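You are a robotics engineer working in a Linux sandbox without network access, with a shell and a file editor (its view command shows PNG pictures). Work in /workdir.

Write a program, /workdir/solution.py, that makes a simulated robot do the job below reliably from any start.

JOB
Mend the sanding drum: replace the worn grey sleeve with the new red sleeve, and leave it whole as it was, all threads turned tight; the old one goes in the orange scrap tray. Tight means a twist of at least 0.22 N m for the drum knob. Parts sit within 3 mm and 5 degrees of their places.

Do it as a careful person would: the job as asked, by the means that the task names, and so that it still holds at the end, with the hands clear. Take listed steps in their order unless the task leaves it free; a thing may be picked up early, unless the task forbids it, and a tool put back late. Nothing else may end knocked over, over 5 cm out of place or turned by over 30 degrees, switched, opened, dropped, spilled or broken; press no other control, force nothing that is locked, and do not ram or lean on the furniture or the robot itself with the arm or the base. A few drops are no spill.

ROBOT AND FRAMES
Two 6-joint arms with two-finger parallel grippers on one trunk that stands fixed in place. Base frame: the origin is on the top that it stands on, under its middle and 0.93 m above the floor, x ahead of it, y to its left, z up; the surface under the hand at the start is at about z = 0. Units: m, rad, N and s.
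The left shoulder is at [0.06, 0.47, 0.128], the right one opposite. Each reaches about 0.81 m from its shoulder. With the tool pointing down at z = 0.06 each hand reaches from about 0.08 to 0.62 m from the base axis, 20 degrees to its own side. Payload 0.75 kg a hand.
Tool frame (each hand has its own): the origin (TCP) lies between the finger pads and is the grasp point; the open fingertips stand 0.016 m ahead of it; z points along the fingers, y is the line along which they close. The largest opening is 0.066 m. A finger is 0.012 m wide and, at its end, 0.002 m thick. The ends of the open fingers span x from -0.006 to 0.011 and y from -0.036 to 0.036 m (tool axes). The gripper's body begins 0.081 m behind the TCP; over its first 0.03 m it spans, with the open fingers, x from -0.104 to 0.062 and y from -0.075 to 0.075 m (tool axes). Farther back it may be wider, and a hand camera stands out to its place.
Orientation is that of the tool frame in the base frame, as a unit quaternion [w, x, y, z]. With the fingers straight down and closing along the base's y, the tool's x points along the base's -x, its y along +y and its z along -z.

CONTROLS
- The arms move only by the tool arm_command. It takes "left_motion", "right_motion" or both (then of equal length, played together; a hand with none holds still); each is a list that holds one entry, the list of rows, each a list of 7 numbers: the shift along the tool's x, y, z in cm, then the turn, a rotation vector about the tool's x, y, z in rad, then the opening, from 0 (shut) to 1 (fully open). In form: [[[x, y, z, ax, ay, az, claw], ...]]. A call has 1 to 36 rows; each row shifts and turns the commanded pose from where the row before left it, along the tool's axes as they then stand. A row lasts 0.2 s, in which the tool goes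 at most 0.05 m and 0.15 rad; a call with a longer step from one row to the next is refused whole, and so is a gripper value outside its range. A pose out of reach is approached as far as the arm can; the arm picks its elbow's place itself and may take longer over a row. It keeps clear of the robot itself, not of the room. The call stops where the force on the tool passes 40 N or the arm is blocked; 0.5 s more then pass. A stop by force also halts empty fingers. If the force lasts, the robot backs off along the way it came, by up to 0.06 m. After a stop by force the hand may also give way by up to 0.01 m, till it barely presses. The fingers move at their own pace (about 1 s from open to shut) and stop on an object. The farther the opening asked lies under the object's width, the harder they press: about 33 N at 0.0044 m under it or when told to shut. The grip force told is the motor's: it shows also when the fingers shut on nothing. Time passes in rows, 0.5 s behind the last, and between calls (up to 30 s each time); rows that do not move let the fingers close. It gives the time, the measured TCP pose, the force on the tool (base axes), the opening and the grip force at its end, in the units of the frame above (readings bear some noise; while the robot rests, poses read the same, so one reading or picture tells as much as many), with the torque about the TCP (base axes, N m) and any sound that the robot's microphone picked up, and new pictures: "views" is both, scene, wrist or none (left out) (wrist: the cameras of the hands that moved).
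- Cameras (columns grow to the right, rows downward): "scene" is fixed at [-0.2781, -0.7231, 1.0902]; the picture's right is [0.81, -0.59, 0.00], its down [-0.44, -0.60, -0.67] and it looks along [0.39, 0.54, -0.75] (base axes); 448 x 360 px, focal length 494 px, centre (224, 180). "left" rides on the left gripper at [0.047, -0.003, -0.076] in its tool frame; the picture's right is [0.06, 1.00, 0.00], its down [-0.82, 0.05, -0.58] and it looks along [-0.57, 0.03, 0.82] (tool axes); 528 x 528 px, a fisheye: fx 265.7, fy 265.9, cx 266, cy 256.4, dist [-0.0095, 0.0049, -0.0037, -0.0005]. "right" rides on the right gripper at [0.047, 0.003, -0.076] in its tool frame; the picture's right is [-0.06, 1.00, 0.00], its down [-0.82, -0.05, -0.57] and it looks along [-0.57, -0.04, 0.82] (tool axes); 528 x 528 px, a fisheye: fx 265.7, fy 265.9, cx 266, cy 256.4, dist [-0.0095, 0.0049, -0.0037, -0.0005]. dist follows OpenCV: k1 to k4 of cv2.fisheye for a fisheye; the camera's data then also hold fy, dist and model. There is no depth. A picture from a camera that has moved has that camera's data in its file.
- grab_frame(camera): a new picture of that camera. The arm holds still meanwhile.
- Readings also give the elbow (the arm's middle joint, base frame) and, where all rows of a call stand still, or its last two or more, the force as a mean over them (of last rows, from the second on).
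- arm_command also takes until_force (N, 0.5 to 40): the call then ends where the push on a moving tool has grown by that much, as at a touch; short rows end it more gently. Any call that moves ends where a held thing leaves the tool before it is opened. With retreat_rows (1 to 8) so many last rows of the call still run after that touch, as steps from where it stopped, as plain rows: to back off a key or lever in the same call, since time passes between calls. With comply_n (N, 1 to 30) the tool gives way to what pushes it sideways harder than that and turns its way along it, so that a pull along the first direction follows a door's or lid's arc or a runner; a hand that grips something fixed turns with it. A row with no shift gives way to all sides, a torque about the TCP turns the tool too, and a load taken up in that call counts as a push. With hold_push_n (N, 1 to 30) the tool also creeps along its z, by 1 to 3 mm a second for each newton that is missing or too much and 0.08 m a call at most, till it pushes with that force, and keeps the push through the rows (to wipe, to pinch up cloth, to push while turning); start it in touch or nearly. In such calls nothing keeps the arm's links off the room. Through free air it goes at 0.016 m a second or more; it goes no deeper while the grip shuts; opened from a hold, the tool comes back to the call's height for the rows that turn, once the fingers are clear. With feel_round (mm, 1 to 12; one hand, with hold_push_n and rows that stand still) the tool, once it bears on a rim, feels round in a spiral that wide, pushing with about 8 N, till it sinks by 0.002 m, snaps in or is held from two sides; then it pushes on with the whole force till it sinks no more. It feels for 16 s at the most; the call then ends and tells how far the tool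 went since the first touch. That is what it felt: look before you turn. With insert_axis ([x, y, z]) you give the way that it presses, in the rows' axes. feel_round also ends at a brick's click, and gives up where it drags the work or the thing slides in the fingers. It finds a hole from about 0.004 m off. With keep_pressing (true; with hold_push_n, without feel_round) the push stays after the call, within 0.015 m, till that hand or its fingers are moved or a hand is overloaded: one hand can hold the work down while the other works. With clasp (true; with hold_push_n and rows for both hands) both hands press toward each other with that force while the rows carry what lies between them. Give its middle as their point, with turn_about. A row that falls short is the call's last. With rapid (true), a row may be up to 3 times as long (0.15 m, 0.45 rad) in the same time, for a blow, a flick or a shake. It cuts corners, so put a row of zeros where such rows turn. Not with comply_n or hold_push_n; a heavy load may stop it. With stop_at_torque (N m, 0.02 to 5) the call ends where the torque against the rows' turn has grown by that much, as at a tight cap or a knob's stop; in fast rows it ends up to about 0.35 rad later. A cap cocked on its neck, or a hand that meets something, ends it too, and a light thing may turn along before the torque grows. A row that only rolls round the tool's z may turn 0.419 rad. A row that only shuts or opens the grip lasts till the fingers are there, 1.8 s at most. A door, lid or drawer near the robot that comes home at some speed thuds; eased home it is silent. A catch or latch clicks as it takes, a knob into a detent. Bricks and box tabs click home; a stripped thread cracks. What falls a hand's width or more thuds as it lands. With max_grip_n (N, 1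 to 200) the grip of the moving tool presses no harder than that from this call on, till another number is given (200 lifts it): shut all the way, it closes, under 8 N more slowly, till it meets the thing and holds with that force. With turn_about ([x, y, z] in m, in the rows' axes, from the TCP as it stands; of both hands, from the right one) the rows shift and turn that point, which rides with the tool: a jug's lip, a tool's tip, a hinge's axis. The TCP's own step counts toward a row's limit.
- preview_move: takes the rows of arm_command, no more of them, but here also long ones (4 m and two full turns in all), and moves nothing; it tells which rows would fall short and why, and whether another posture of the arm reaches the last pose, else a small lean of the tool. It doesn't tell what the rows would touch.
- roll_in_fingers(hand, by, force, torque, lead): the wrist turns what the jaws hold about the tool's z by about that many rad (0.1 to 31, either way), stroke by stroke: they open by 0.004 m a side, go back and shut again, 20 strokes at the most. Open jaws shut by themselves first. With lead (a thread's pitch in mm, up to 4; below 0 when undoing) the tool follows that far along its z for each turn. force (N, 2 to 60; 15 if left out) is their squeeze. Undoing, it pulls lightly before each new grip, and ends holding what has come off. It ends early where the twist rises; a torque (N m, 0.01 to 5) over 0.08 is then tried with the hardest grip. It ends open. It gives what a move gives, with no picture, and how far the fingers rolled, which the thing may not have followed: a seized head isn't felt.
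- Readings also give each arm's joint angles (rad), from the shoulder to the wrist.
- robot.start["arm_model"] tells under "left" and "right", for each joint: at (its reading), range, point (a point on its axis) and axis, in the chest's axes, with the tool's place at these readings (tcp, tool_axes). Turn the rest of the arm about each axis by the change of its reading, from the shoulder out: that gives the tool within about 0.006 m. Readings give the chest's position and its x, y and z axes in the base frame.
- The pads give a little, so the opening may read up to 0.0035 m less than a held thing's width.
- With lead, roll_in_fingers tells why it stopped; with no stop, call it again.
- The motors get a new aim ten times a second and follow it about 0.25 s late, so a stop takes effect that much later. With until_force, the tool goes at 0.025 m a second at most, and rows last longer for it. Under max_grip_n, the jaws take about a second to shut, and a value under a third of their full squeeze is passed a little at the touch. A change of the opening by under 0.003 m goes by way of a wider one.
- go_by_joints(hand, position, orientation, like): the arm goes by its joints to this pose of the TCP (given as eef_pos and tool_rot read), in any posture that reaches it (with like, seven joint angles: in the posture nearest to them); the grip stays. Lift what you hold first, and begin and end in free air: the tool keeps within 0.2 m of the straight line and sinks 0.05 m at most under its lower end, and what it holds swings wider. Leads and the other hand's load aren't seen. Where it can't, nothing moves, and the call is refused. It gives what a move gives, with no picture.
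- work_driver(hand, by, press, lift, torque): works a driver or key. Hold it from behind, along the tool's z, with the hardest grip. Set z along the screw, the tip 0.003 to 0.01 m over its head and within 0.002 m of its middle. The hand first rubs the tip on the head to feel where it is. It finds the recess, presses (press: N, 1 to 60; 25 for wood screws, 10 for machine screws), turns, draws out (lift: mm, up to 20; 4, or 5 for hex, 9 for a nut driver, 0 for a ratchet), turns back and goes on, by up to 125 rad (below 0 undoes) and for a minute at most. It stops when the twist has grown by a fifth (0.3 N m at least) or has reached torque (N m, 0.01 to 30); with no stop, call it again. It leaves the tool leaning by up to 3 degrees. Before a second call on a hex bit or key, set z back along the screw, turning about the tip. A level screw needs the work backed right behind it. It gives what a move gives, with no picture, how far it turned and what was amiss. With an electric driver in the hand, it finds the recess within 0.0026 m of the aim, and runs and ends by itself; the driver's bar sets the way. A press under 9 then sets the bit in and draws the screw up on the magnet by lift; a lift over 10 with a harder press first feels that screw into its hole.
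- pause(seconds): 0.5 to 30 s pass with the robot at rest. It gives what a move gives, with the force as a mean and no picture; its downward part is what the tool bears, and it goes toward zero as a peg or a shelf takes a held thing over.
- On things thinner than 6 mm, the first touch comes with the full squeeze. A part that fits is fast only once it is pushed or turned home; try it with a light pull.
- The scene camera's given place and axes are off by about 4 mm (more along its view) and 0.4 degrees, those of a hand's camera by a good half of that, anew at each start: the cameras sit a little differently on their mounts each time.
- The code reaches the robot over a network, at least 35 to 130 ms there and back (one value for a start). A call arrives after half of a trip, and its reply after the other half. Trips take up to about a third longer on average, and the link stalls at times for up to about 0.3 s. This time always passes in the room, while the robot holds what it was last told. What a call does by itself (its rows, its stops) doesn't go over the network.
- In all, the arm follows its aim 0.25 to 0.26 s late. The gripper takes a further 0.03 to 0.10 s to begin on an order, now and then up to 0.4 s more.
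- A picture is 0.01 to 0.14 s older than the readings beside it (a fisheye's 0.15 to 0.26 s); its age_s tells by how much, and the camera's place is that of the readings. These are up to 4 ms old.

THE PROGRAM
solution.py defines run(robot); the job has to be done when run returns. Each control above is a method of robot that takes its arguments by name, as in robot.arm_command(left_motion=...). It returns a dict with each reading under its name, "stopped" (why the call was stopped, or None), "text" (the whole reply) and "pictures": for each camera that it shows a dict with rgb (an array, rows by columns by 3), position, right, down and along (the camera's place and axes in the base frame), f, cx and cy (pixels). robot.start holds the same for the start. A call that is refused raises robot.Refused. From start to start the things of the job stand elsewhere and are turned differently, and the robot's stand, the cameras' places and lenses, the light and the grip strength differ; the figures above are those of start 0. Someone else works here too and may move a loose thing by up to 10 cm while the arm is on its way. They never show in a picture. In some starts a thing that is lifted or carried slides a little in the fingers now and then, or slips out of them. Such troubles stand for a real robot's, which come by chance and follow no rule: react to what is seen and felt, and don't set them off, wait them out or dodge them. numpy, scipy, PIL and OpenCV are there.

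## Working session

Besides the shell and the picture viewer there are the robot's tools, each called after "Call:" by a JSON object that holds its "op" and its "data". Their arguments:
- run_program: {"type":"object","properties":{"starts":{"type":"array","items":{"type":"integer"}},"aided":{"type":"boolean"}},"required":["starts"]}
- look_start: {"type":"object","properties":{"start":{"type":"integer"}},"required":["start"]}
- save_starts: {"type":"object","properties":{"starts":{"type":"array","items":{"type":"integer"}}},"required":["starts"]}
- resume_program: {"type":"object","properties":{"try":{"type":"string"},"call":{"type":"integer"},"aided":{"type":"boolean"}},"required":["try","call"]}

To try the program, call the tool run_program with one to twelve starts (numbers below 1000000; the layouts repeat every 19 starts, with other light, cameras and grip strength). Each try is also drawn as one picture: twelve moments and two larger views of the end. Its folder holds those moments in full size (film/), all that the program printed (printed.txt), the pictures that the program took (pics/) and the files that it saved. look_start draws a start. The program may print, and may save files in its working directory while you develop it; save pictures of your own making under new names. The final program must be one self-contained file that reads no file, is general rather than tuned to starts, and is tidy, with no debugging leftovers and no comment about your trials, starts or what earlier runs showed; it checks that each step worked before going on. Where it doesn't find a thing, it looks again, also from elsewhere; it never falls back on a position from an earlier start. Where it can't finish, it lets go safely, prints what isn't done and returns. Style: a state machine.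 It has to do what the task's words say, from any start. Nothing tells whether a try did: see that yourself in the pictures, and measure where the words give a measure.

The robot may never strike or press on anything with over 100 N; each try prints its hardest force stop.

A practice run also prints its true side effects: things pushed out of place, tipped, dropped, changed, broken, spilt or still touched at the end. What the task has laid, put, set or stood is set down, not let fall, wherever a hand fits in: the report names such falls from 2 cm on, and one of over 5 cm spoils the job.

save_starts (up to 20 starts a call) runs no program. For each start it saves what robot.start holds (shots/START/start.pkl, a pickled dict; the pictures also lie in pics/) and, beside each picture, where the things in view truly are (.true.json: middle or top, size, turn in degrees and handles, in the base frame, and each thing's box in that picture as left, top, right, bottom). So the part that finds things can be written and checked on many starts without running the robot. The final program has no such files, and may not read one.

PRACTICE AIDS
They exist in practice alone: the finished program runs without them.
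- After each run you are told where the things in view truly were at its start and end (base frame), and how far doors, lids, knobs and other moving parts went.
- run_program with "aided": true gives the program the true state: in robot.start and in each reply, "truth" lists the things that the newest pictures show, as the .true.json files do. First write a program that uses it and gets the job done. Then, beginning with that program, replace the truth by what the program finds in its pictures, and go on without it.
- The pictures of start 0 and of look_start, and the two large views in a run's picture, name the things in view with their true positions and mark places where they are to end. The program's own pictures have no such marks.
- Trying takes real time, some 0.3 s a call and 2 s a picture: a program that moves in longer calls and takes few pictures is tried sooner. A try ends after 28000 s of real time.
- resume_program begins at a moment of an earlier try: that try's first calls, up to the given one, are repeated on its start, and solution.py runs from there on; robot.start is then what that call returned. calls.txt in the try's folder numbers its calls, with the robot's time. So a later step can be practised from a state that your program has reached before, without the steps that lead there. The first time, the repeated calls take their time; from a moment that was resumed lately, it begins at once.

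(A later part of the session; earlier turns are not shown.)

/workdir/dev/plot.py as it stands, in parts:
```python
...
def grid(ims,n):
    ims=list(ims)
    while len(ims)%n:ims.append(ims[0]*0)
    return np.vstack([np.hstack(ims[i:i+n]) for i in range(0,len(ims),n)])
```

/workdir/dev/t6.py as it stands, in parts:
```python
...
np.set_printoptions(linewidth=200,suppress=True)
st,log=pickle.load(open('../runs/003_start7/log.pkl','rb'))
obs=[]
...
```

View /workdir/dev/z.png

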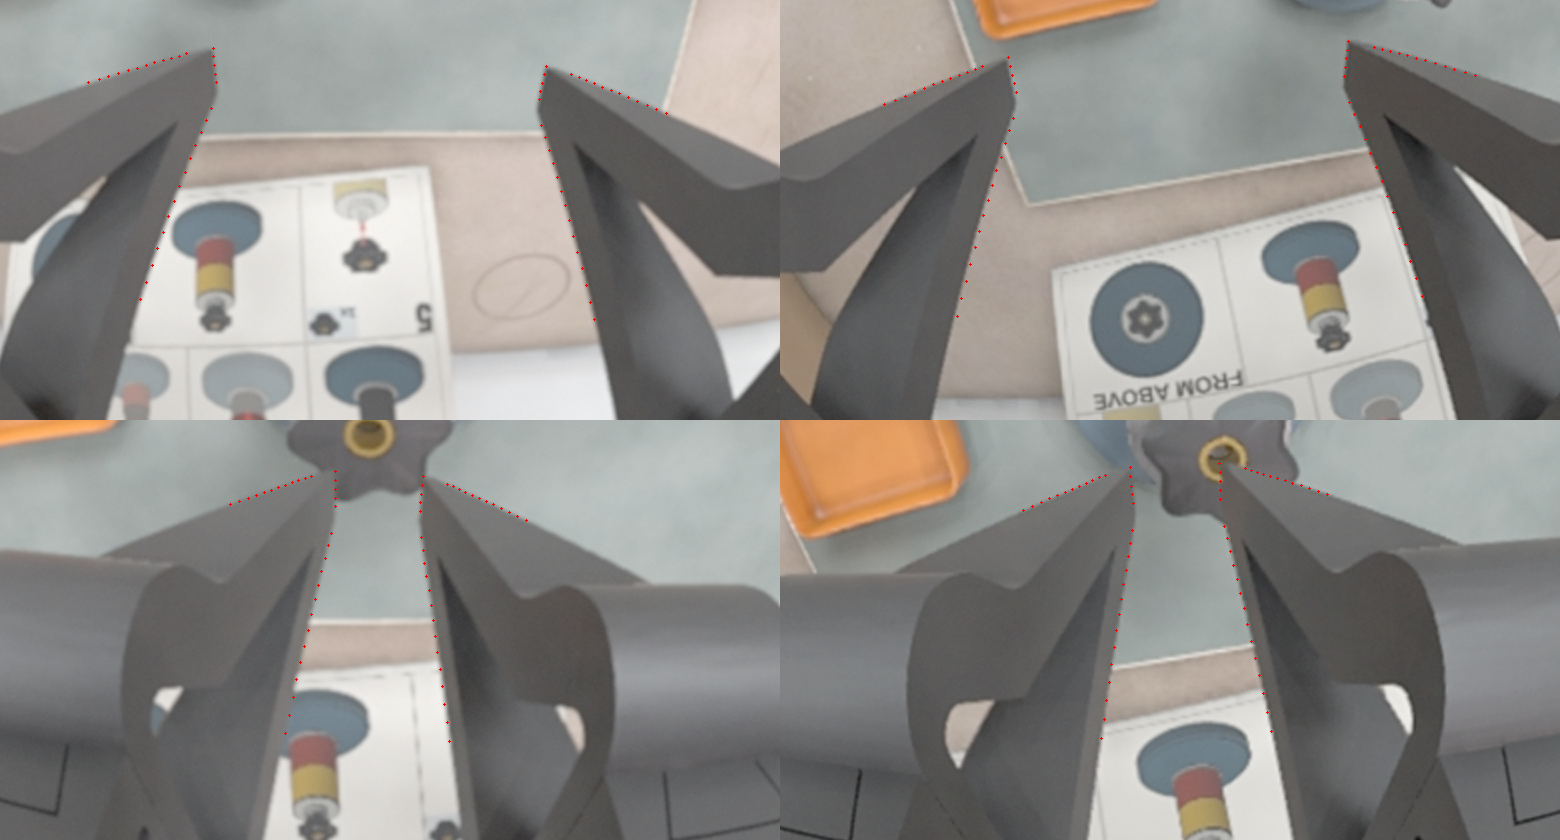

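```bash
cd /workdir/dev; cat > core.py <<'E'
import numpy as np, cv2
from scipy.spatial.transform import Rotation as Rot
UP=np.array([0,0,1.])
def rotv(v): return cv2.Rodrigues(np.asarray(v,float))[0]
def logr(R): return Rot.from_matrix(R).as_rotvec()
def ortho(M):
    u,_,v=np.linalg.svd(np.asarray(M,float));return u@v
def down(yaw,lean=0): return rotv([0,0,yaw])@np.diag([-1.,1,-1])@rotv([0,-lean,0])
JN=[0,1,3,4,5,6]
class View:
    def __init__(s,p):
        s.p=p; s.rgb=p['rgb'].astype(np.float32)
        s.R0=ortho(np.array([p['right'],p['down'],p['along']]).T); s.t0=np.array(p['position'],float); s.R=s.R0.copy(); s.t=s.t0.copy()
    def pc(s,X):
        p=s.p
        if p.get('model')=='fisheye':
            r=np.hypot(X[:,0],X[:,1])+1e-12; th=np.arctan2(r,X[:,2]); k=p['dist'];t2=th*th
            td=th*(1+t2*(k[0]+t2*(k[1]+t2*(k[2]+t2*k[3]))))
            return np.c_[p['cx']+p['f']*td*X[:,0]/r,p['cy']+p['fy']*td*X[:,1]/r]
        return np.c_[p['cx']+p['f']*X[:,0]/X[:,2],p['cy']+p['f']*X[:,1]/X[:,2]]
    def proj(s,X,R=None,t=None):
        return s.pc((np.atleast_2d(X)-(s.t if t is None else t))@(s.R if R is None else R))
    def sample(s,uv,img=None):
        return cv2.remap(s.rgb if img is None else img,uv[...,0].astype(np.float32),uv[...,1].astype(np.float32),cv2.INTER_LINEAR,borderValue=0)
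def board_pts(b,inset=.004):
    a=b[2];u=np.array([np.cos(a),np.sin(a),0]);v=np.array([-np.sin(a),np.cos(a),0]);c=np.array([b[0],b[1],.011])
    hx,hy=.31-inset,.155-inset;P=[];N=[];T=[]
    for sg in(1,-1):
        for x in np.arange(-hx+.008,hx-.005,.005): P.append(c+u*x+sg*v*hy);N.append(sg*v);T.append(u)
        for y in np.arange(-hy+.008,hy-.005,.005): P.append(c+v*y+sg*u*hx);N.append(sg*u);T.append(v)
    return np.array(P),np.array(N),np.array(T)
def normals(V,P,N,T):
    uv=V.proj(P);t=V.proj(P+T*1e-4)-uv;n=np.c_[t[:,1],-t[:,0]];n/=np.linalg.norm(n,axis=1)[:,None]+1e-12
    n*=np.sign(((V.proj(P+N*1e-4)-uv)*n).sum(1))[:,None]
    return uv,n
def board_edges(V,P,N,T,S):
    uv,n=normals(V,P,N,T)
    o=np.arange(-S-9,S+9.01,.5);prof=V.sample(uv[:,None]+o[None,:,None]*n[:,None])
    L=prof.sum(2)+1;a=(prof[...,0]-prof[...,1])/L;R=prof[...,0]
    m=len(o)-36;sl=lambda A,k:A[:,18+k:18+k+m]
    g=(sl(R,1)-sl(R,-1))/(sl(R,-6)+10)
    ain=(sl(a,-5)+sl(a,-9)+sl(a,-14))/3;aout=(sl(a,8)+sl(a,12)+sl(a,17))/3
    ok=(aout-ain>.018)&(ain<.012)&(ain>-.11)&(aout<.12)&(sl(L,-14)>120)&(sl(L,17)>150)&(sl(L,3)>sl(L,-8)*1.05)&(np.abs(sl(L,-14)/sl(L,-6)-1)<.2)
    ok[:,1:-1]&=(g[:,1:-1]>=g[:,2:])&(g[:,1:-1]>=g[:,:-2]);ok[:,0]=ok[:,-1]=False
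    sc=np.where(ok,g,0);k=sc.argmax(1);i=np.arange(len(k));good=sc[i,k]>.04;k=k.clip(1,m-2)
    y0,y1,y2=g[i,k-1],g[i,k],g[i,k+1];off=o[18+k]+.25*(y0-y2)/np.minimum(y0-2*y1+y2,-1e-6)
    return good,uv+off[:,None]*n,n
def fit_cam(V,b,inset=.004,sig=(.01,.07),stages=((40,12),(20,5),(8,2),(4,1),(3,.6))):
    P,N,T=board_pts(b,inset);t0,R0=V.t.copy(),V.R.copy()
    for S,sc in stages:
        good,q,n=board_edges(V,P,N,T,S);Pg,q,n=P[good],q[good],n[good]
        for it in range(4):
            f=lambda d:((V.proj(Pg,rotv(d[3:])@V.R,V.t+d[:3])-q)*n).sum(1)
            r=f(np.zeros(6));J=np.array([(f(np.eye(6)[k]*1e-5)-r)/1e-5 for k in range(6)]).T
            w=1/(1+(r/sc)**2)**2/max(sc,.7)**2;W=np.diag([1/sig[0]**2]*3+[1/sig[1]**2]*3)
            e=np.r_[V.t-t0,logr(V.R@R0.T)];H=J.T@(J*w[:,None])+W
            d=-np.linalg.solve(H,J.T@(w*r)+W@e);V.t=V.t+d[:3];V.R=rotv(d[3:])@V.R
    inl=np.abs(r)<1.5
    return inl.sum(),np.sqrt((r[inl]**2).mean()),np.sqrt(np.diag(np.linalg.inv(H)))
FING=[((8,0,17.1),(-1.7,0,17.2),np.linspace(.2,.8,5),(0,-1,0)),((-1.7,0,17.2),(-19.1,4.9,-30),np.linspace(.08,.9,14),(-1,-1,0)),((8.2,3.3,16),(14.6,16,-15),np.linspace(.08,.8,12),(1,0,1))]
def finger_pts(o):
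    P=[];N=[];T=[]
    for sg in(1,-1):
        M=np.array([1,sg,1])
        for a,b,u,n in FING:
            a,b=np.array(a)/1000,np.array(b)/1000
            for x in u:P.append((a+(b-a)*x+[0,o/2,0])*M);N.append(np.array(n)*M);T.append((b-a)*M/np.linalg.norm(b-a))
    return np.array(P),np.array(N,float),np.array(T)
def fit_mount(V,p,R,o):
    V.R=R.T@V.R0;V.t=R.T@(V.t0-p);t0,R0=V.t.copy(),V.R.copy();P,N,T=finger_pts(o)
    for S,sc in((20,5),(10,2),(5,1),(3,.5)):
        uv,n=normals(V,P,N,T);of=np.arange(-S-2,S+2.01,.5);L=V.sample(uv[:,None]+of[None,:,None]*n[:,None]).mean(2)
        g=(L[:,5:-3]-L[:,3:-5])*(L[:,:-8]<80)
        k=g.argmax(1).clip(1,g.shape[1]-2);i=np.arange(len(k));y0,y1,y2=g[i,k-1],g[i,k],g[i,k+1]
        q=uv+(of[4+k]+.25*np.clip((y0-y2)/np.minimum(y0-2*y1+y2,-1e-6),-2,2))[:,None]*n;good=y1>8
        for it in range(5):
            f=lambda d:((V.proj(P,rotv(d[3:])@V.R,V.t+d[:3])-q)*n).sum(1)
            r=f(np.zeros(6));J=np.array([(f(np.eye(6)[k]*1e-5)-r)/1e-5 for k in range(6)]).T
            w=good/(1+(r/sc)**2)**2/sc**2;W=np.diag([1/.002**2]*3+[1/.003**2]*3)
            e=np.r_[V.t-t0,logr(V.R@R0.T)];H=J.T@(J*w[:,None])+W
            d=-np.linalg.solve(H,J.T@(w*r)+W@e);V.t=V.t+d[:3];V.R=rotv(d[3:])@V.R
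    return V.t.copy(),V.R.copy(),(good&(np.abs(r)<1)).sum()
class Arm:
    BAND=np.array([.004,.021,.006,.004,.005,.004])
    def __init__(s,robot,h):
        st=robot.start;s.robot=robot;s.h=h
        m=st['arm_model'][h] if 'arm_model' in st else MODEL[h];c=np.array([0,0,.128])
        s.at=np.array(m['at'])[JN];s.lim=np.array(m['range'])[JN]
        s.pt=np.array(m['point'])[JN]+c;s.ax=np.array(m['axis'])[JN];s.ax/=np.linalg.norm(s.ax,axis=1)[:,None]
        s.p0=np.array(m['tcp'])+c;s.R0=ortho(np.array(m['tool_axes']).T)
        s.read(st);s.band=s.BAND.copy();s.lag=np.zeros(6);s.known=False;s.grip=1.
        s.dR=np.eye(3);s.dt=np.zeros(3)
    def fk(s,q):
        R=np.eye(3);t=np.zeros(3);ax=[];pt=[]
        for i in range(6):
            ax.append(R@s.ax[i]);pt.append(R@s.pt[i]+t)
            Q=rotv(s.ax[i]*(q[i]-s.at[i]));t=t+R@(s.pt[i]-Q@s.pt[i]);R=R@Q
        p=R@s.p0+t;ax=np.array(ax)
        return p,R@s.R0,np.vstack([np.cross(ax,p-np.array(pt)).T,ax.T])
    def ik(s,p,R,q):
        q=np.array(q,float)
        for i in range(30):
            a,B,J=s.fk(q);e=np.r_[p-a,logr(R@B.T)]
            if np.abs(e).max()<1e-5:return q
            d=np.linalg.solve(J.T@J+1e-6*np.eye(6),J.T@e);q=q+d*min(1,.3/np.abs(d).max());q[2]=max(q[2],.1)
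        raise RuntimeError(f'out of reach {p}')
    def read(s,r):
        h=s.h;s.r=r;s.q=np.array(r[h+'_joint angles'])[JN];s.pr=np.array(r[h+'_eef_pos']);s.Rr=Rot.from_quat(np.roll(r[h+'_tool_rot'],-1)).as_matrix()
        s.open=r[h+'_opening'];s.F=np.array(r[h+'_wrist_force']);s.T=np.array(r[h+'_torque'])
    @property
    def p(s): return s.pr+s.dt
    @property
    def R(s): return s.dR@s.Rr
    def move(s,p,R,step=.025,turn=.12,hold=1,free=True,**kw):
        a,B,_=s.fk(s.q);pt=p-s.dt+(a-s.pr);Rt=s.dR.T@R@s.Rr.T@B
        w=logr(Rt@B.T);n=int(max(1,np.ceil(np.linalg.norm(pt-a)/step),np.ceil(np.linalg.norm(w)/turn)))
        us=np.arange(1,n+1)/n
        if n>2: us=np.r_[us[:-1],1-.4/n,1-.12/n,1]
        q=s.q;path=[]
        for u in us: q=s.ik(a+(pt-a)*u,rotv(w*u)@B,q);path.append(q)
        return s.follow(path,hold,free,**kw)
    def follow(s,path,hold=1,free=True,**kw):
        q=s.q.copy();lag=s.lag.copy();c=[q+lag];sg=np.zeros(6);ref=q.copy();run=np.zeros(6)
        for qk in path:
            d=qk-ref;mv=np.abs(d)>.0012;ns=np.where(mv,np.sign(d),sg);run=np.where(ns==sg,run,0)+np.abs(d)*mv;sg=ns
            ref=np.where(mv,qk,ref);lag=np.where(mv,sg*s.band,lag);c.append(ref+lag)
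        poses=[s.fk(x)[:2] for x in c];rows=[]
        for (a,A),(b,B) in zip(poses,poses[1:]):
            w=logr(A.T@B);lim=.41 if np.hypot(w[0],w[1])<1e-4 and np.linalg.norm(b-a)<1e-5 else .148
            n=int(max(1,np.ceil(np.linalg.norm(b-a)/.048),np.ceil(np.linalg.norm(w)/lim)))
            for k in range(n):rows.append([*((A@rotv(w*k/n)).T@(b-a)/n*100),*(w/n),s.grip])
        rows+=[[0,0,0,0,0,0,s.grip]]*hold
        for k in range(0,len(rows),36):
            r=s.rows(rows[k:k+36],**kw)
            if r['stopped']:return r
        seen=c[-1]-s.q
        if free:
            sure=(run>.006)&(np.abs(s.q-q)>.002)
            flipped=sure&(sg*s.lag<-.6*s.band)&s.known
            s.band=np.where(flipped,np.clip(s.band+.25*(sg*seen-s.band),.5*s.BAND,1.8*s.BAND),s.band)
            s.lag=np.where(sure,sg*s.band,np.clip(seen,-s.band,s.band));s.known=True
        else: s.lag=seen
        return r
    def rows(s,rows,**kw):
        r=s.robot.arm_command(**{s.h+'_motion':[[list(map(float,x)) for x in rows]]},**kw);s.read(r)
        if r['stopped']:print('STOP',r['stopped']);s.lost()
        return r
    def lost(s): s.lag=np.zeros(6);s.known=False
    def err(s,p,R): return s.p-p,logr(s.R@R.T)
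    def settle(s,p,R,tol=(.0007,.0015,.012),tries=4,**kw):
        for k in range(tries):
            e,w=s.err(p,R)
            if np.hypot(*e[:2])<tol[0] and abs(e[2])<tol[1] and np.linalg.norm(w)<tol[2]:break
            s.move(p,R,**kw);s.trace.append((s.err(p,R)[0]*1000).round(1).tolist())
    trace=[]
    def jaw(s,width,n=None,**kw):
        s.grip=float(np.clip(width/.066,0,1))
        q=s.q;r=s.rows([[0,0,0,0,0,0,s.grip]]*(n or 2),**kw);s.lag=np.clip(s.lag+q-s.q,-s.band,s.band);return r
    def snap(s):
        r=s.robot.grab_frame(camera=s.h);return View(r['pictures'][s.h])
    def calibrate(s,V):
        s.mt,s.mR,n=fit_mount(V,s.pr,s.Rr,s.open);return n
    def locate(s,V,b,first=False):
        V.t=s.p+s.R@s.mt;V.R=s.R@s.mR
        res=fit_cam(V,b) if first else fit_cam(V,b,sig=(.003,.012),stages=((12,3),(5,1),(3,.6)))
        R=V.R@s.mR.T;s.dR=R@s.Rr.T;s.dt=V.t-R@s.mt-s.pr;return res
E
cat > ehead.py <<'E'
import pickle
np.set_printoptions(linewidth=200,suppress=True,precision=4)
class X: pass
x=X();x.views=[]
def tr(r,names=('drum knob','sanding drum stand')):
    return [(t['name'].split()[-2][:4]+t['name'].split()[-1][:3],t['centre'],t['yaw'],t['tilt']) for t in r.get('truth',[]) if t['name'] in names]
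def look(a,tag='',first=False,names=('drum knob','sanding drum stand')):
    r=a.robot.grab_frame(camera=a.h)
    if a.h+'_eef_pos' in r:
        q=a.q;a.read(r);a.lag+=q-a.q
    V=View(r['pictures'][a.h]);n,rms,sd=a.locate(V,x.b,first)
    x.T={**x.T,**{t['name']:t for t in r['truth']}}
    x.views.append(dict(tag=tag,h=a.h,pic=V.p,R=V.R,t=V.t,p=a.p,Rt=a.R,open=a.open,truth=r['truth']))
    print(f'[{len(x.views)-1}]',tag,a.h[0],n,round(rms,2),'p',a.p,'tilt',np.degrees(a.R[:2,2]).round(1),'dt',(a.dt*1000).round(1),np.degrees(logr(a.dR)).round(1),'o',a.open,'F',a.F,tr(r,names))
    return V
def setup(robot):
    st=robot.start;x.T={t['name']:t for t in st['truth']};b=x.T['sanding drum kit board'];x.b=[*b['centre'][:2],np.radians(b['yaw'])]
    A={h:Arm(robot,h) for h in('left','right')}
    for h,a in A.items():
        V=View(st['pictures'][h]);print(h,a.calibrate(V),a.mt,a.locate(V,x.b,True)[:2])
    return A
def save(A):
    for a in A.values():a.robot=None;a.r=None
    pickle.dump(dict(views=x.views,b=x.b,T=x.T,arms={h:a.__dict__ for h,a in A.items()}),open('log.pkl','wb'))
def run(robot):
    A=setup(robot)
    try: main(robot,A)
    finally: save(A)
def aim(a,c,frm,dist,z):
    d=np.array([*frm,0.]);d/=np.linalg.norm(d);cam=np.array([c[0],c[1],z])+d*dist
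E
cat > e4.py <<'E'
def main(robot,A):
    L,Rt=A['left'],A['right'];c=np.array(x.T['sanding drum stand']['centre']);c[2]=0
    # right hand looks from the side
    Rt.move(c+[0,-.2,.25],down(np.pi/2));Rt.move(c+[0,-.15,.17],down(np.pi/2,.9));look(Rt,'side')
    a=L;yaw=np.radians(x.T['drum knob']['yaw']);yaw=(yaw+np.pi/6)%(np.pi/3)-np.pi/6;print('yaw',yaw)
    R=down(yaw);a.move(c+[0,.03,.215],R);a.settle(c+[0,0,.195],R);look(a,'hover');a.settle(c+[0,0,.195],R);print(a.trace);a.trace.clear()
    a.move(c+[0,0,.16],R,step=.008);print(a.err(c+[0,0,.16],R));look(a,'down');a.settle(c+[0,0,.16],R);print(a.trace);look(a,'down');look(Rt,'side')
    r=a.jaw(0,max_grip_n=15);print(r['text']);look(a,'shut');look(Rt,'side')
    r=robot.roll_in_fingers(hand='left',by=-6.28,force=20,lead=-1.25);print(r['text']);a.read(r);a.lost()
    look(a,'rolled');look(Rt,'side')
E
cat core.py ehead.py e4.py > ../solution.py
cat > show.py <<'E'
import sys,glob;from common import *;from plot import grid
d=sorted(glob.glob(f'../runs/{int(sys.argv[1]):03d}_*'))[0];L=pickle.load(open(d+'/log.pkl','rb'))
idx=[int(i) for i in sys.argv[2].split(',')];box=eval(sys.argv[3]) if len(sys.argv)>3 else (0,0,528,400);k=float(sys.argv[4]) if len(sys.argv)>4 else 1
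ims=[]
for i in idx:
    v=L['views'][i];im=((v['pic']['rgb'][box[1]:box[3],box[0]:box[2],::-1]/255)**.75*255).astype(np.uint8);im=cv2.resize(im,None,fx=k,fy=k,interpolation=cv2.INTER_CUBIC if k>1 else cv2.INTER_AREA)
    cv2.putText(im,f"{i} {v['tag']}",(4,14),0,.5,(0,0,255));ims.append(im)
cv2.imwrite('z.png',grid(ims,min(len(ims),max(1,1600//ims[0].shape[1]))))
E
```

```text
(no output)
```

Call:
{"op": "run_program", "data": {"starts": [7], "aided": true}}

```text
start 7: the program ran to its end; ended at 61 s after 25 calls; force stops 0; side effects: none; picture: runs/005_start7/film.png
truly, at the start (base frame, m): sanding drum stand middle [0.273, 0.013, 0.079], turned -82.0 degrees; new red sleeve middle [0.212, 0.158, 0.03], turned -149.0 degrees; yellow sleeve middle [0.273, 0.013, 0.104], turned -82.0 degrees; flange washer middle [0.273, 0.013, 0.129], turned -82.0 degrees; drum knob middle [0.273, 0.013, 0.146], turned -82.0 degrees; worn grey sleeve middle [0.273, 0.013, 0.066], turned -82.0 degrees; scrap top [0.264, -0.173, 0.015], turned -88.0 degrees; orange scrap tray middle [0.264, -0.173, 0.025], turned -88.0 degrees; sanding drum kit board middle [0.305, 0.049, 0.006], turned -88.0 degrees; sanding drum leaflet middle [0.614, -0.033, 0.133], turned -82.0 degrees
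truly, at the end (base frame, m): sanding drum stand middle [0.273, 0.012, 0.079], turned -81.0 degrees; new red sleeve middle [0.212, 0.158, 0.03], turned -149.0 degrees; yellow sleeve middle [0.273, 0.012, 0.104], turned -81.0 degrees; flange washer middle [0.273, 0.012, 0.129], turned -81.0 degrees; drum knob middle [0.273, 0.012, 0.147], turned 28.0 degrees; worn grey sleeve middle [0.273, 0.012, 0.066], turned -81.0 degrees; scrap top [0.264, -0.173, 0.015], turned -88.0 degrees; orange scrap tray middle [0.264, -0.173, 0.025], turned -88.0 degrees; sanding drum kit board middle [0.305, 0.049, 0.006], turned -88.0 degrees; sanding drum leaflet middle [0.614, -0.033, 0.133], turned -82.0 degrees
t_force: [-3.4, 9.1, 0.2]
left_mean force: [-2.74, 7.43, -0.3]
left_torque: [-0.26, -0.08, -0.01]
left_opening: 0.0349
left_grasp_force: 12.8
left_joint angles: [1.121, 0.534, 0.0, 1.038, 0.052, 1.566, 0.759]
left_elbow: [0.149, 0.2861, 0.3562]
right_eef_pos: [0.2782, -0.1408, 0.1608]
right_tool_rot: [-0.282, 0.67, -0.615, -0.306]
right_wrist_force: [-0.8, -0.3, 1.4]
right_mean force: [-0.56, -0.62, 1.28]
right_torque: [-0.01, 0.08, 0.06]
right_opening: 0.066
right_grasp_force: 0.0
right_joint angles: [0.658, -0.106, 0.0, 2.166, 1.026, 0.838, -1.628]
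right_elbow: [0.0826, -0.4542, 0.4324]
left joints allow a turn about the tool's z of: [3.665, -2.269]
chest position: [-0.0001, -0.0, 0.1279]
chest axes: [[1.0, 0.0, 0.0], [0.0, 1.0, 0.0], [0.0, 0.0, 1.0]]
[5] shut l 142 0.11 p [0.2742 0.0132 0.1579] tilt [-0.2  0.6] dt [3.9 2.3 1.5] [ 2.2 -2.4 -1.2] o 0.0349 F [-3.4  9.1  0.2] [('drumsta', [0.273, 0.013, 0.079], -82.0, 0), ('drumkno', [0.273, 0.013, 0.146], -82.0, 0)]
[6] side r 192 0.29 p [ 0.2715 -0.1387  0.1637] tilt [-0.5 44.6] dt [-6.3  0.6 -1.3] [ 1.7  2.4 -6.3] o 0.066 F [1.1 0.7 4.2] [('drumsta', [0.273, 0.013, 0.079], -82.0, 0), ('drumkno', [0.273, 0.013, 0.146], -82.0, 0)]
time: 60.5
left_eef_pos: [0.2697, 0.0112, 0.1905]
left_tool_rot: [-0.02, -0.301, 0.954, -0.003]
left_wrist_force: [1.2, -1.5, 0.7]
left_torque: [0.12, -0.01, -0.06]
left_opening: 0.0658
left_grasp_force: 0.1
left_joint angles: [1.126, 0.545, 0.0, 0.904, 0.042, 1.693, 1.74]
left_elbow: [0.1496, 0.2835, 0.3541]
right_eef_pos: [0.2786, -0.1411, 0.1605]
right_tool_rot: [-0.279, 0.67, -0.615, -0.306]
right_wrist_force: [-0.5, 1.0, 0.3]
right_torque: [0.03, -0.03, -0.05]
right_opening: 0.066
right_grasp_force: 0.1
right_joint angles: [0.656, -0.105, 0.0, 2.166, 1.023, 0.84, -1.627]
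right_elbow: [0.0826, -0.4542, 0.4324]
chest position: [-0.0001, -0.0, 0.1279]
chest axes: [[1.0, 0.0, 0.0], [0.0, 1.0, 0.0], [0.0, 0.0, 1.0]]
stopped: the force on the tool changed by as much as was asked; the commanded pose is now the measured one
fingers rolled: -1.92
strokes: 2
[7] rolled l 220 0.14 p [0.2733 0.0116 0.1922] tilt [0.2 1.3] dt [3.6 0.4 1.7] [ 2.3 -2.3 -0.8] o 0.0658 F [ 1.2 -1.5  0.7] [('drumsta', [0.273, 0.012, 0.079], -81.0, 0), ('drumkno', [0.273, 0.012, 0.147], 28.0, 0)]
[8] side r 188 0.28 p [ 0.2717 -0.1401  0.1631] tilt [-0.5 44.5] dt [-6.1 -0.8 -1.9] [ 1.6  2.5 -6.3] o 0.066 F [1.1 0.7 4.2] [('drumsta', [0.273, 0.012, 0.079], -81.0, 0), ('drumkno', [0.273, 0.012, 0.147], 28.0, 0)]
```

```bash
cd /workdir/dev; head -14 ../runs/005_start7/printed.txt | cut -c1-250; python3 show.py 5 0,4,6,8,5,7 "(0,0,528,330)"
```

```text
left 61 [ 0.0472 -0.     -0.0778] (np.int64(252), np.float64(0.18768625177898116))
right 62 [ 0.0447  0.0018 -0.076 ] (np.int64(257), np.float64(0.19215974684701984))
[0] side r 193 0.27 p [ 0.2702 -0.1369  0.1674] tilt [-0.5 44.6] dt [-7.6  2.4  2.4] [ 1.8  2.  -5.9] o 0.066 F [1.1 0.7 4.2] [('drumsta', [0.273, 0.013, 0.079], -82.0, 0), ('drumkno', [0.273, 0.013, 0.146], -82.0, 0)]
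yaw -0.3839724354387526
[1] hover l 180 0.14 p [0.2726 0.0139 0.1944] tilt [ 0.3 -0.5] dt [3.2 1.3 0.9] [ 2.1 -2.5 -0.9] o 0.0661 F [  5.6 -12.    2.1] [('drumsta', [0.273, 0.013, 0.079], -82.0, 0), ('drumkno', [0.273, 0.013, 0.146], -82.0, 0)]
[[1.5, 0.1, -0.4], [0.2, -0.7, 1.0], [1.5, 0.1, 1.5], [-0.1, 0.4, 1.1], [-0.8, 1.9, 1.3], [-0.4, -0.6, 0.9]]
(array([ 0.0012, -0.0005,  0.0021]), array([-0.0015, -0.0001, -0.0015]))
[2] down l 164 0.11 p [0.2744 0.0132 0.1623] tilt [-0.1 -0.1] dt [3.4 2.  1.1] [ 2.  -2.4 -1.1] o 0.0661 F [  5.  -10.2   3.3] [('drumsta', [0.273, 0.013, 0.079], -82.0, 0), ('drumkno', [0.273, 0.013, 0.146], -82.0, 0)]
[[-1.1, -0.6, -0.8], [-1.0, -0.3, 1.5], [0.3, 1.4, 1.3], [0.4, 0.6, -1.8]]
[3] down l 161 0.14 p [0.2737 0.0136 0.1582] tilt [-0.2  0.3] dt [3.7 2.  1.1] [ 2.1 -2.5 -1.2] o 0.0661 F [-4.6  8.7 -2.8] [('drumsta', [0.273, 0.013, 0.079], -82.0, 0), ('drumkno', [0.273, 0.013, 0.146], -82.0, 0)]
[4] side r 191 0.28 p [ 0.2709 -0.1378  0.1638] tilt [-0.4 44.6] dt [-6.9  1.5 -1.2] [ 1.7  2.3 -6.2] o 0.066 F [1.1 0.7 4.2] [('drumsta', [0.273, 0.013, 0.079], -82.0, 0), ('drumkno', [0.273, 0.013, 0.146], -82.0, 0)]
time: 25.3
left_eef_pos: [0.2703, 0.0109, 0.1564]
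left_tool_rot: [-0.02, 0.179, 0.983, -0.018]
```

View /workdir/dev/z.png

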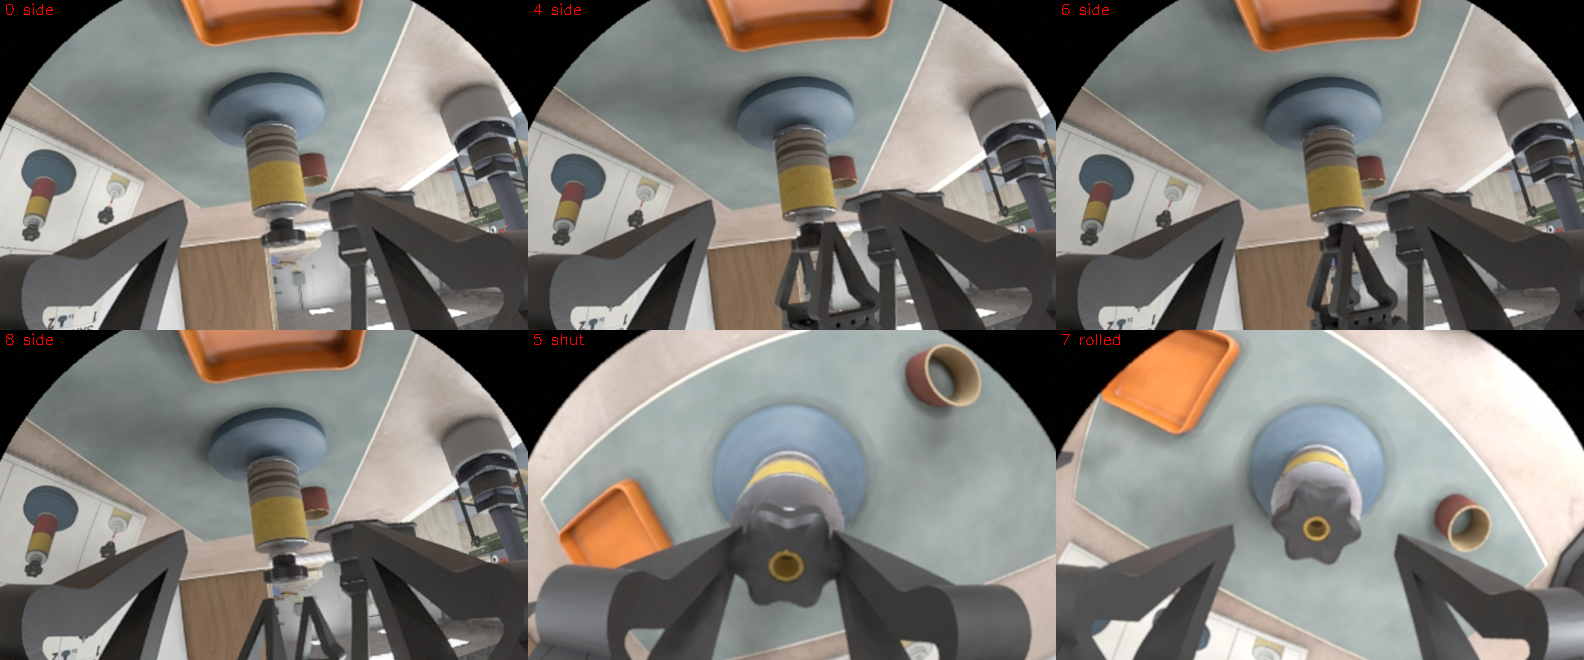

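```bash
cd /workdir/dev; python3 show.py 5 1,3,5 "(180,130,350,300)" 3; cp z.png z1.png;  python3 show.py 5 0,4,6 "(200,120,370,290)" 3; python3 -c "
import cv2,numpy as np
cv2.imwrite('z.png',np.vstack([cv2.imread('z1.png'),cv2.imread('z.png')[::-1,::-1]]))"
```

```text
(no output)
```

View /workdir/dev/z.png

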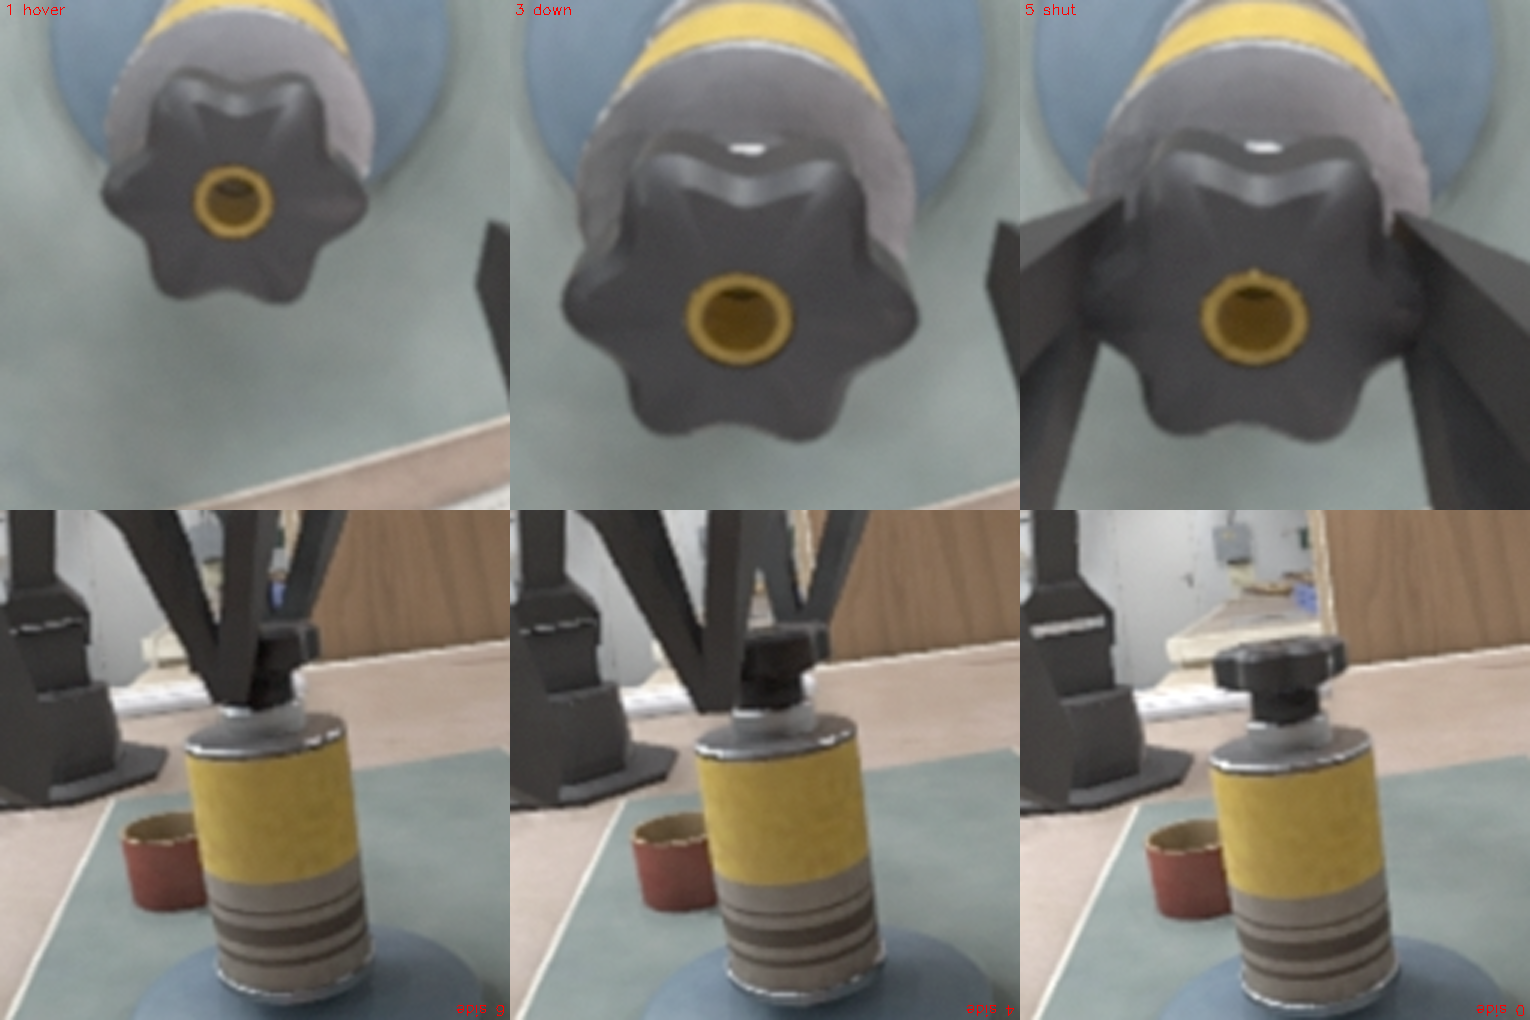

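```bash
cd /workdir/dev; cat > e4.py <<'E'
def roll(a,ang,step=.3,dz=0,hold=1,**kw):
    n=int(np.ceil(abs(ang)/step));r=a.rows([[0,0,dz*100/n,0,0,ang/n,a.grip]]*n+[[0,0,0,0,0,0,a.grip]]*hold,**kw);a.lag[5]=np.sign(a.ax[5]@a.R0[:,2]*ang)*a.band[5];return r
def main(robot,A):
    L,Rt=A['left'],A['right'];c=np.array(x.T['sanding drum stand']['centre']);c[2]=0
    Rt.move(c+[0,-.2,.25],down(np.pi/2));Rt.move(c+[0,-.13,.17],down(np.pi/2,.9))
    a=L;yaw=np.radians(x.T['drum knob']['yaw']);yaw=(yaw+np.pi/6)%(np.pi/3)-np.pi/6
    R=down(yaw);a.move(c+[0,.03,.215],R);a.settle(c+[0,0,.195],R);look(a,'hover')
    a.move(c+[0,0,.163],R,step=.008);a.settle(c+[0,0,.163],R);look(a,'down')
    for k in range(4):
        a.jaw(0,3,max_grip_n=10);print(k*10,a.open,a.r['left_grasp_force'],a.T);a.jaw(0,2,max_grip_n=200);print('   ',a.open,a.r['left_grasp_force']);look(a,'grip');a.jaw(.055,3);roll(a,np.radians(10))
    # tool yaw is now yaw-40deg; valleys at yaw-30
    roll(a,np.radians(-10+60));print('q',a.q,a.r["left joints allow a turn about the tool's z of"])
    for k in range(5):
        z=x.T['drum knob']['centre'][2]+.017
        yw=np.arctan2(a.R[0,1]*-1,a.R[1,1]);a.settle(c+[0,0,z],down(yw))
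        a.jaw(0,3,max_grip_n=25);print('stroke',k,a.open,a.p)
        for j in range(3):
            roll(a,-np.pi/3,step=.2,dz=-.0003);print('   ',a.p,a.F,a.T,a.open)
        look(a,'rolled',names=('drum knob','sanding drum stand','flange washer'))
        a.jaw(.055,3);roll(a,np.pi,step=.4)
    look(Rt,'side')
E
cat core.py ehead.py e4.py > ../solution.py
```

```text
(no output)
```

Call:
{"op": "run_program", "data": {"starts": [7], "aided": true}}

```text
start 7: the program ran to its end; ended at 116 s after 82 calls; force stops 0; side effects: none; picture: runs/006_start7/film.png
truly, at the start (base frame, m): sanding drum stand middle [0.273, 0.013, 0.079], turned -82.0 degrees; new red sleeve middle [0.212, 0.158, 0.03], turned -149.0 degrees; yellow sleeve middle [0.273, 0.013, 0.104], turned -82.0 degrees; flange washer middle [0.273, 0.013, 0.129], turned -82.0 degrees; drum knob middle [0.273, 0.013, 0.146], turned -82.0 degrees; worn grey sleeve middle [0.273, 0.013, 0.066], turned -82.0 degrees; scrap top [0.264, -0.173, 0.015], turned -88.0 degrees; orange scrap tray middle [0.264, -0.173, 0.025], turned -88.0 degrees; sanding drum kit board middle [0.305, 0.049, 0.006], turned -88.0 degrees; sanding drum leaflet middle [0.614, -0.033, 0.133], turned -82.0 degrees
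truly, at the end (base frame, m): sanding drum stand middle [0.273, 0.013, 0.079], turned -81.0 degrees; new red sleeve middle [0.212, 0.158, 0.03], turned -149.0 degrees; yellow sleeve middle [0.273, 0.012, 0.104], turned -81.0 degrees; flange washer middle [0.273, 0.012, 0.129], turned -81.0 degrees; drum knob middle [0.273, 0.013, 0.15], turned 124.0 degrees; worn grey sleeve middle [0.273, 0.012, 0.066], turned -81.0 degrees; scrap top [0.264, -0.173, 0.015], turned -88.0 degrees; orange scrap tray middle [0.264, -0.173, 0.025], turned -88.0 degrees; sanding drum kit board middle [0.305, 0.049, 0.006], turned -88.0 degrees; sanding drum leaflet middle [0.614, -0.033, 0.133], turned -82.0 degrees
0.2 0.4] dt [4.2 0.3 0.8] [ 2.3 -2.3 -1.1] o 0.0398 F [ 1.6 -1.8 -0.7] [('drumsta', [0.273, 0.013, 0.079], -82.0, 0), ('flanwas', [0.273, 0.013, 0.129], -81.0, 0), ('drumkno', [0.273, 0.013, 0.147], 98.0, 0)]
stroke 1 0.0401 [0.2726 0.0119 0.1631]
    [0.2728 0.0119 0.1632] [-4.7  8.3  0.2] [-0.02 -0.22 -0.06] 0.0401
    [0.2728 0.012  0.1634] [-2.1  3.5  2.9] [ 0.17 -0.04 -0.03] 0.0401
    [0.2728 0.0121 0.1636] [-4.4  8.6 -0.4] [-0.08  0.01 -0.01] 0.0401
[7] rolled l 173 0.15 p [0.2731 0.0116 0.1639] tilt [0.  0.1] dt [ 4.5 -0.2  1.1] [ 2.3 -2.1 -1.1] o 0.0401 F [-4.4  8.6 -0.4] [('drumsta', [0.273, 0.012, 0.079], -81.0, 0), ('flanwas', [0.273, 0.012, 0.129], -81.0, 0), ('drumkno', [0.273, 0.012, 0.148], -82.0, 0)]
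stroke 2 0.0391 [0.2747 0.0148 0.1662]
    [0.2709 0.0144 0.1662] [-0.6 -2.3 -5.2] [-0.05 -0.21 -0.05] 0.0391
    [0.2701 0.0123 0.167 ] [-0.2 -2.1 -7.8] [-0.5  -0.08 -0.04] 0.0389
    [0.2708 0.0124 0.1689] [ 2.2 -8.2 -8. ] [-0.16 -0.05 -0.07] 0.039
[8] rolled l 172 0.15 p [0.2707 0.0124 0.1686] tilt [-0.3 -0.3] dt [ 4.4 -0.2  0.8] [ 2.4 -2.2 -1.3] o 0.039 F [ 2.2 -8.2 -8. ] [('drumsta', [0.272, 0.015, 0.08], -81.0, 2), ('flanwas', [0.272, 0.016, 0.131], -81.0, 2), ('drumkno', [0.272, 0.017, 0.15], 100.0, 2)]
stroke 3 0.0358 [0.2756 0.0153 0.1642]
    [0.2711 0.0155 0.1646] [-3.8  6.5 -0.4] [-0.25  0.11 -0.04] 0.0358
    [0.2689 0.0123 0.165 ] [-1.7 -1.4  1.7] [ 0.23  0.12 -0.06] 0.0358
    [0.27   0.0101 0.166 ] [ 0.2 -7.4  0.9] [-0.06 -0.06 -0.09] 0.0359
[9] rolled l 159 0.15 p [0.2702 0.0102 0.1663] tilt [-0.4 -0.3] dt [ 4.6 -0.1  1.1] [ 2.3 -2.1 -1.2] o 0.0359 F [ 0.2 -7.4  0.9] [('drumsta', [0.272, 0.014, 0.079], -81.0, 1), ('flanwas', [0.273, 0.014, 0.13], -81.0, 1), ('drumkno', [0.272, 0.015, 0.15], -63.0, 1)]
stroke 4 0.0353 [0.2734 0.013  0.166 ]
    [0.2725 0.0129 0.166 ] [-4.9 13.1 -0.4] [-0.01  0.   -0.06] 0.0353
    [0.2718 0.0122 0.1665] [-1.9  6.7  0.2] [ 0.02  0.01 -0.1 ] 0.0352
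    [0.2724 0.0113 0.1665] [-4.5  9.8 -3.5] [-0.23 -0.27 -0.02] 0.0352
[10] rolled l 157 0.15 p [0.2723 0.011  0.1668] tilt [-0.2  0. ] dt [ 4.5 -0.4  1.4] [ 2.3 -2.1 -1.1] o 0.0352 F [-4.5  9.8 -3.5] [('drumsta', [0.273, 0.013, 0.079], -81.0, 0), ('flanwas', [0.273, 0.012, 0.129], -81.0, 0), ('drumkno', [0.273, 0.013, 0.15], 124.0, 0)]
[11] side r 178 0.23 p [ 0.2722 -0.1157  0.1606] tilt [-0.6 44.4] dt [-6.1  3.9 -4.2] [ 1.5  2.7 -6.2] o 0.066 F [1.2 0.5 4.1] [('drumsta', [0.273, 0.013, 0.079], -81.0, 0), ('drumkno', [0.273, 0.013, 0.15], 124.0, 0)]
```

```bash
cd /workdir/dev; sed -n 3,23p ../runs/006_start7/printed.txt | cut -c1-230; python3 show.py 6 2,3,4,5,6,7,8,9,10 "(170,130,370,300)" 1.6
```

```text
[0] hover l 179 0.14 p [0.2729 0.0143 0.1945] tilt [ 0.1 -0.5] dt [4.  2.2 1.3] [ 2.  -2.4 -0.9] o 0.0661 F [  5.5 -11.4   3.2] [('drumsta', [0.273, 0.013, 0.079], -82.0, 0), ('drumkno', [0.273, 0.013, 0.146], -82.0, 0)]
[1] down l 164 0.11 p [0.2726 0.0134 0.1632] tilt [0.1 0.2] dt [3.8 1.9 1.3] [ 2.2 -2.4 -1.2] o 0.0661 F [-3.7  9.4 -2. ] [('drumsta', [0.273, 0.013, 0.079], -82.0, 0), ('drumkno', [0.273, 0.013, 0.146], -82.0, 0)]
0 0.035 8.9 [ 0.02 -0.02  0.03]
    0.0345 23.1
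[2] grip l 143 0.12 p [0.2728 0.0136 0.1626] tilt [-0.1  0.4] dt [3.8 2.  1.3] [ 2.1 -2.4 -1.1] o 0.0345 F [-1.4  3.8  3.3] [('drumsta', [0.273, 0.013, 0.079], -82.0, 0), ('drumkno', [0.273, 0.013, 0.146], -82.0, 0)]
10 0.0376 8.9 [-0.04  0.03  0.04]
    0.0372 23.2
[3] grip l 153 0.12 p [0.2734 0.0126 0.1609] tilt [0.1 0.2] dt [3.6 2.1 1. ] [ 2.  -2.4 -1. ] o 0.0372 F [-0.6  2.5  1.7] [('drumsta', [0.273, 0.013, 0.079], -82.0, 0), ('drumkno', [0.273, 0.013, 0.146], -82.0, 0)]
20 0.0399 8.4 [-0.11 -0.1  -0.01]
    0.039 23.1
[4] grip l 157 0.16 p [0.2728 0.0136 0.1614] tilt [-0.2  0.4] dt [3.8 2.6 1.4] [ 2.1 -2.4 -1.1] o 0.039 F [-3.   6.  -1.5] [('drumsta', [0.273, 0.013, 0.079], -82.0, 0), ('drumkno', [0.273, 0.013, 0.146], -82.0, 0)]
30 0.0406 8.4 [ 0.17  0.14 -0.03]
    0.0402 22.7
[5] grip l 152 0.12 p [0.274  0.0121 0.1607] tilt [-0.1  0.1] dt [4.4 1.9 1.3] [ 2.  -2.3 -1.1] o 0.0402 F [ 3.  -3.4  6.7] [('drumsta', [0.273, 0.013, 0.079], -82.0, 0), ('drumkno', [0.273, 0.013, 0.146], -82.0, 0)]
q [ 1.124  0.529  1.037  0.056  1.569 -0.808] [2.094, -3.84]
stroke 0 0.0398 [0.2725 0.0129 0.1656]
    [0.2735 0.0128 0.1659] [ 1.6 -1.8 -1.7] [ 0.07 -0.11 -0.06] 0.0398
    [0.2738 0.0137 0.1663] [-1.8  4.1 -4.9] [ 0.06  0.01 -0.09] 0.0398
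    [0.2732 0.0143 0.1664] [ 1.6 -1.8 -0.7] [ 0.11 -0.03 -0.11] 0.0398
[6] rolled l 171 0.16 p [0.273  0.0127 0.1659] tilt [0.2 0.4] dt [4.2 0.3 0.8] [ 2.3 -2.3 -1.1] o 0.0398 F [ 1.6 -1.8 -0.7] [('drumsta', [0.273, 0.013, 0.079], -82.0, 0), ('flanwas', [0.273, 0.013, 0.129], -81.0, 0), ('drumkno', [
stroke 1 0.0401 [0.2726 0.0119 0.1631]
```

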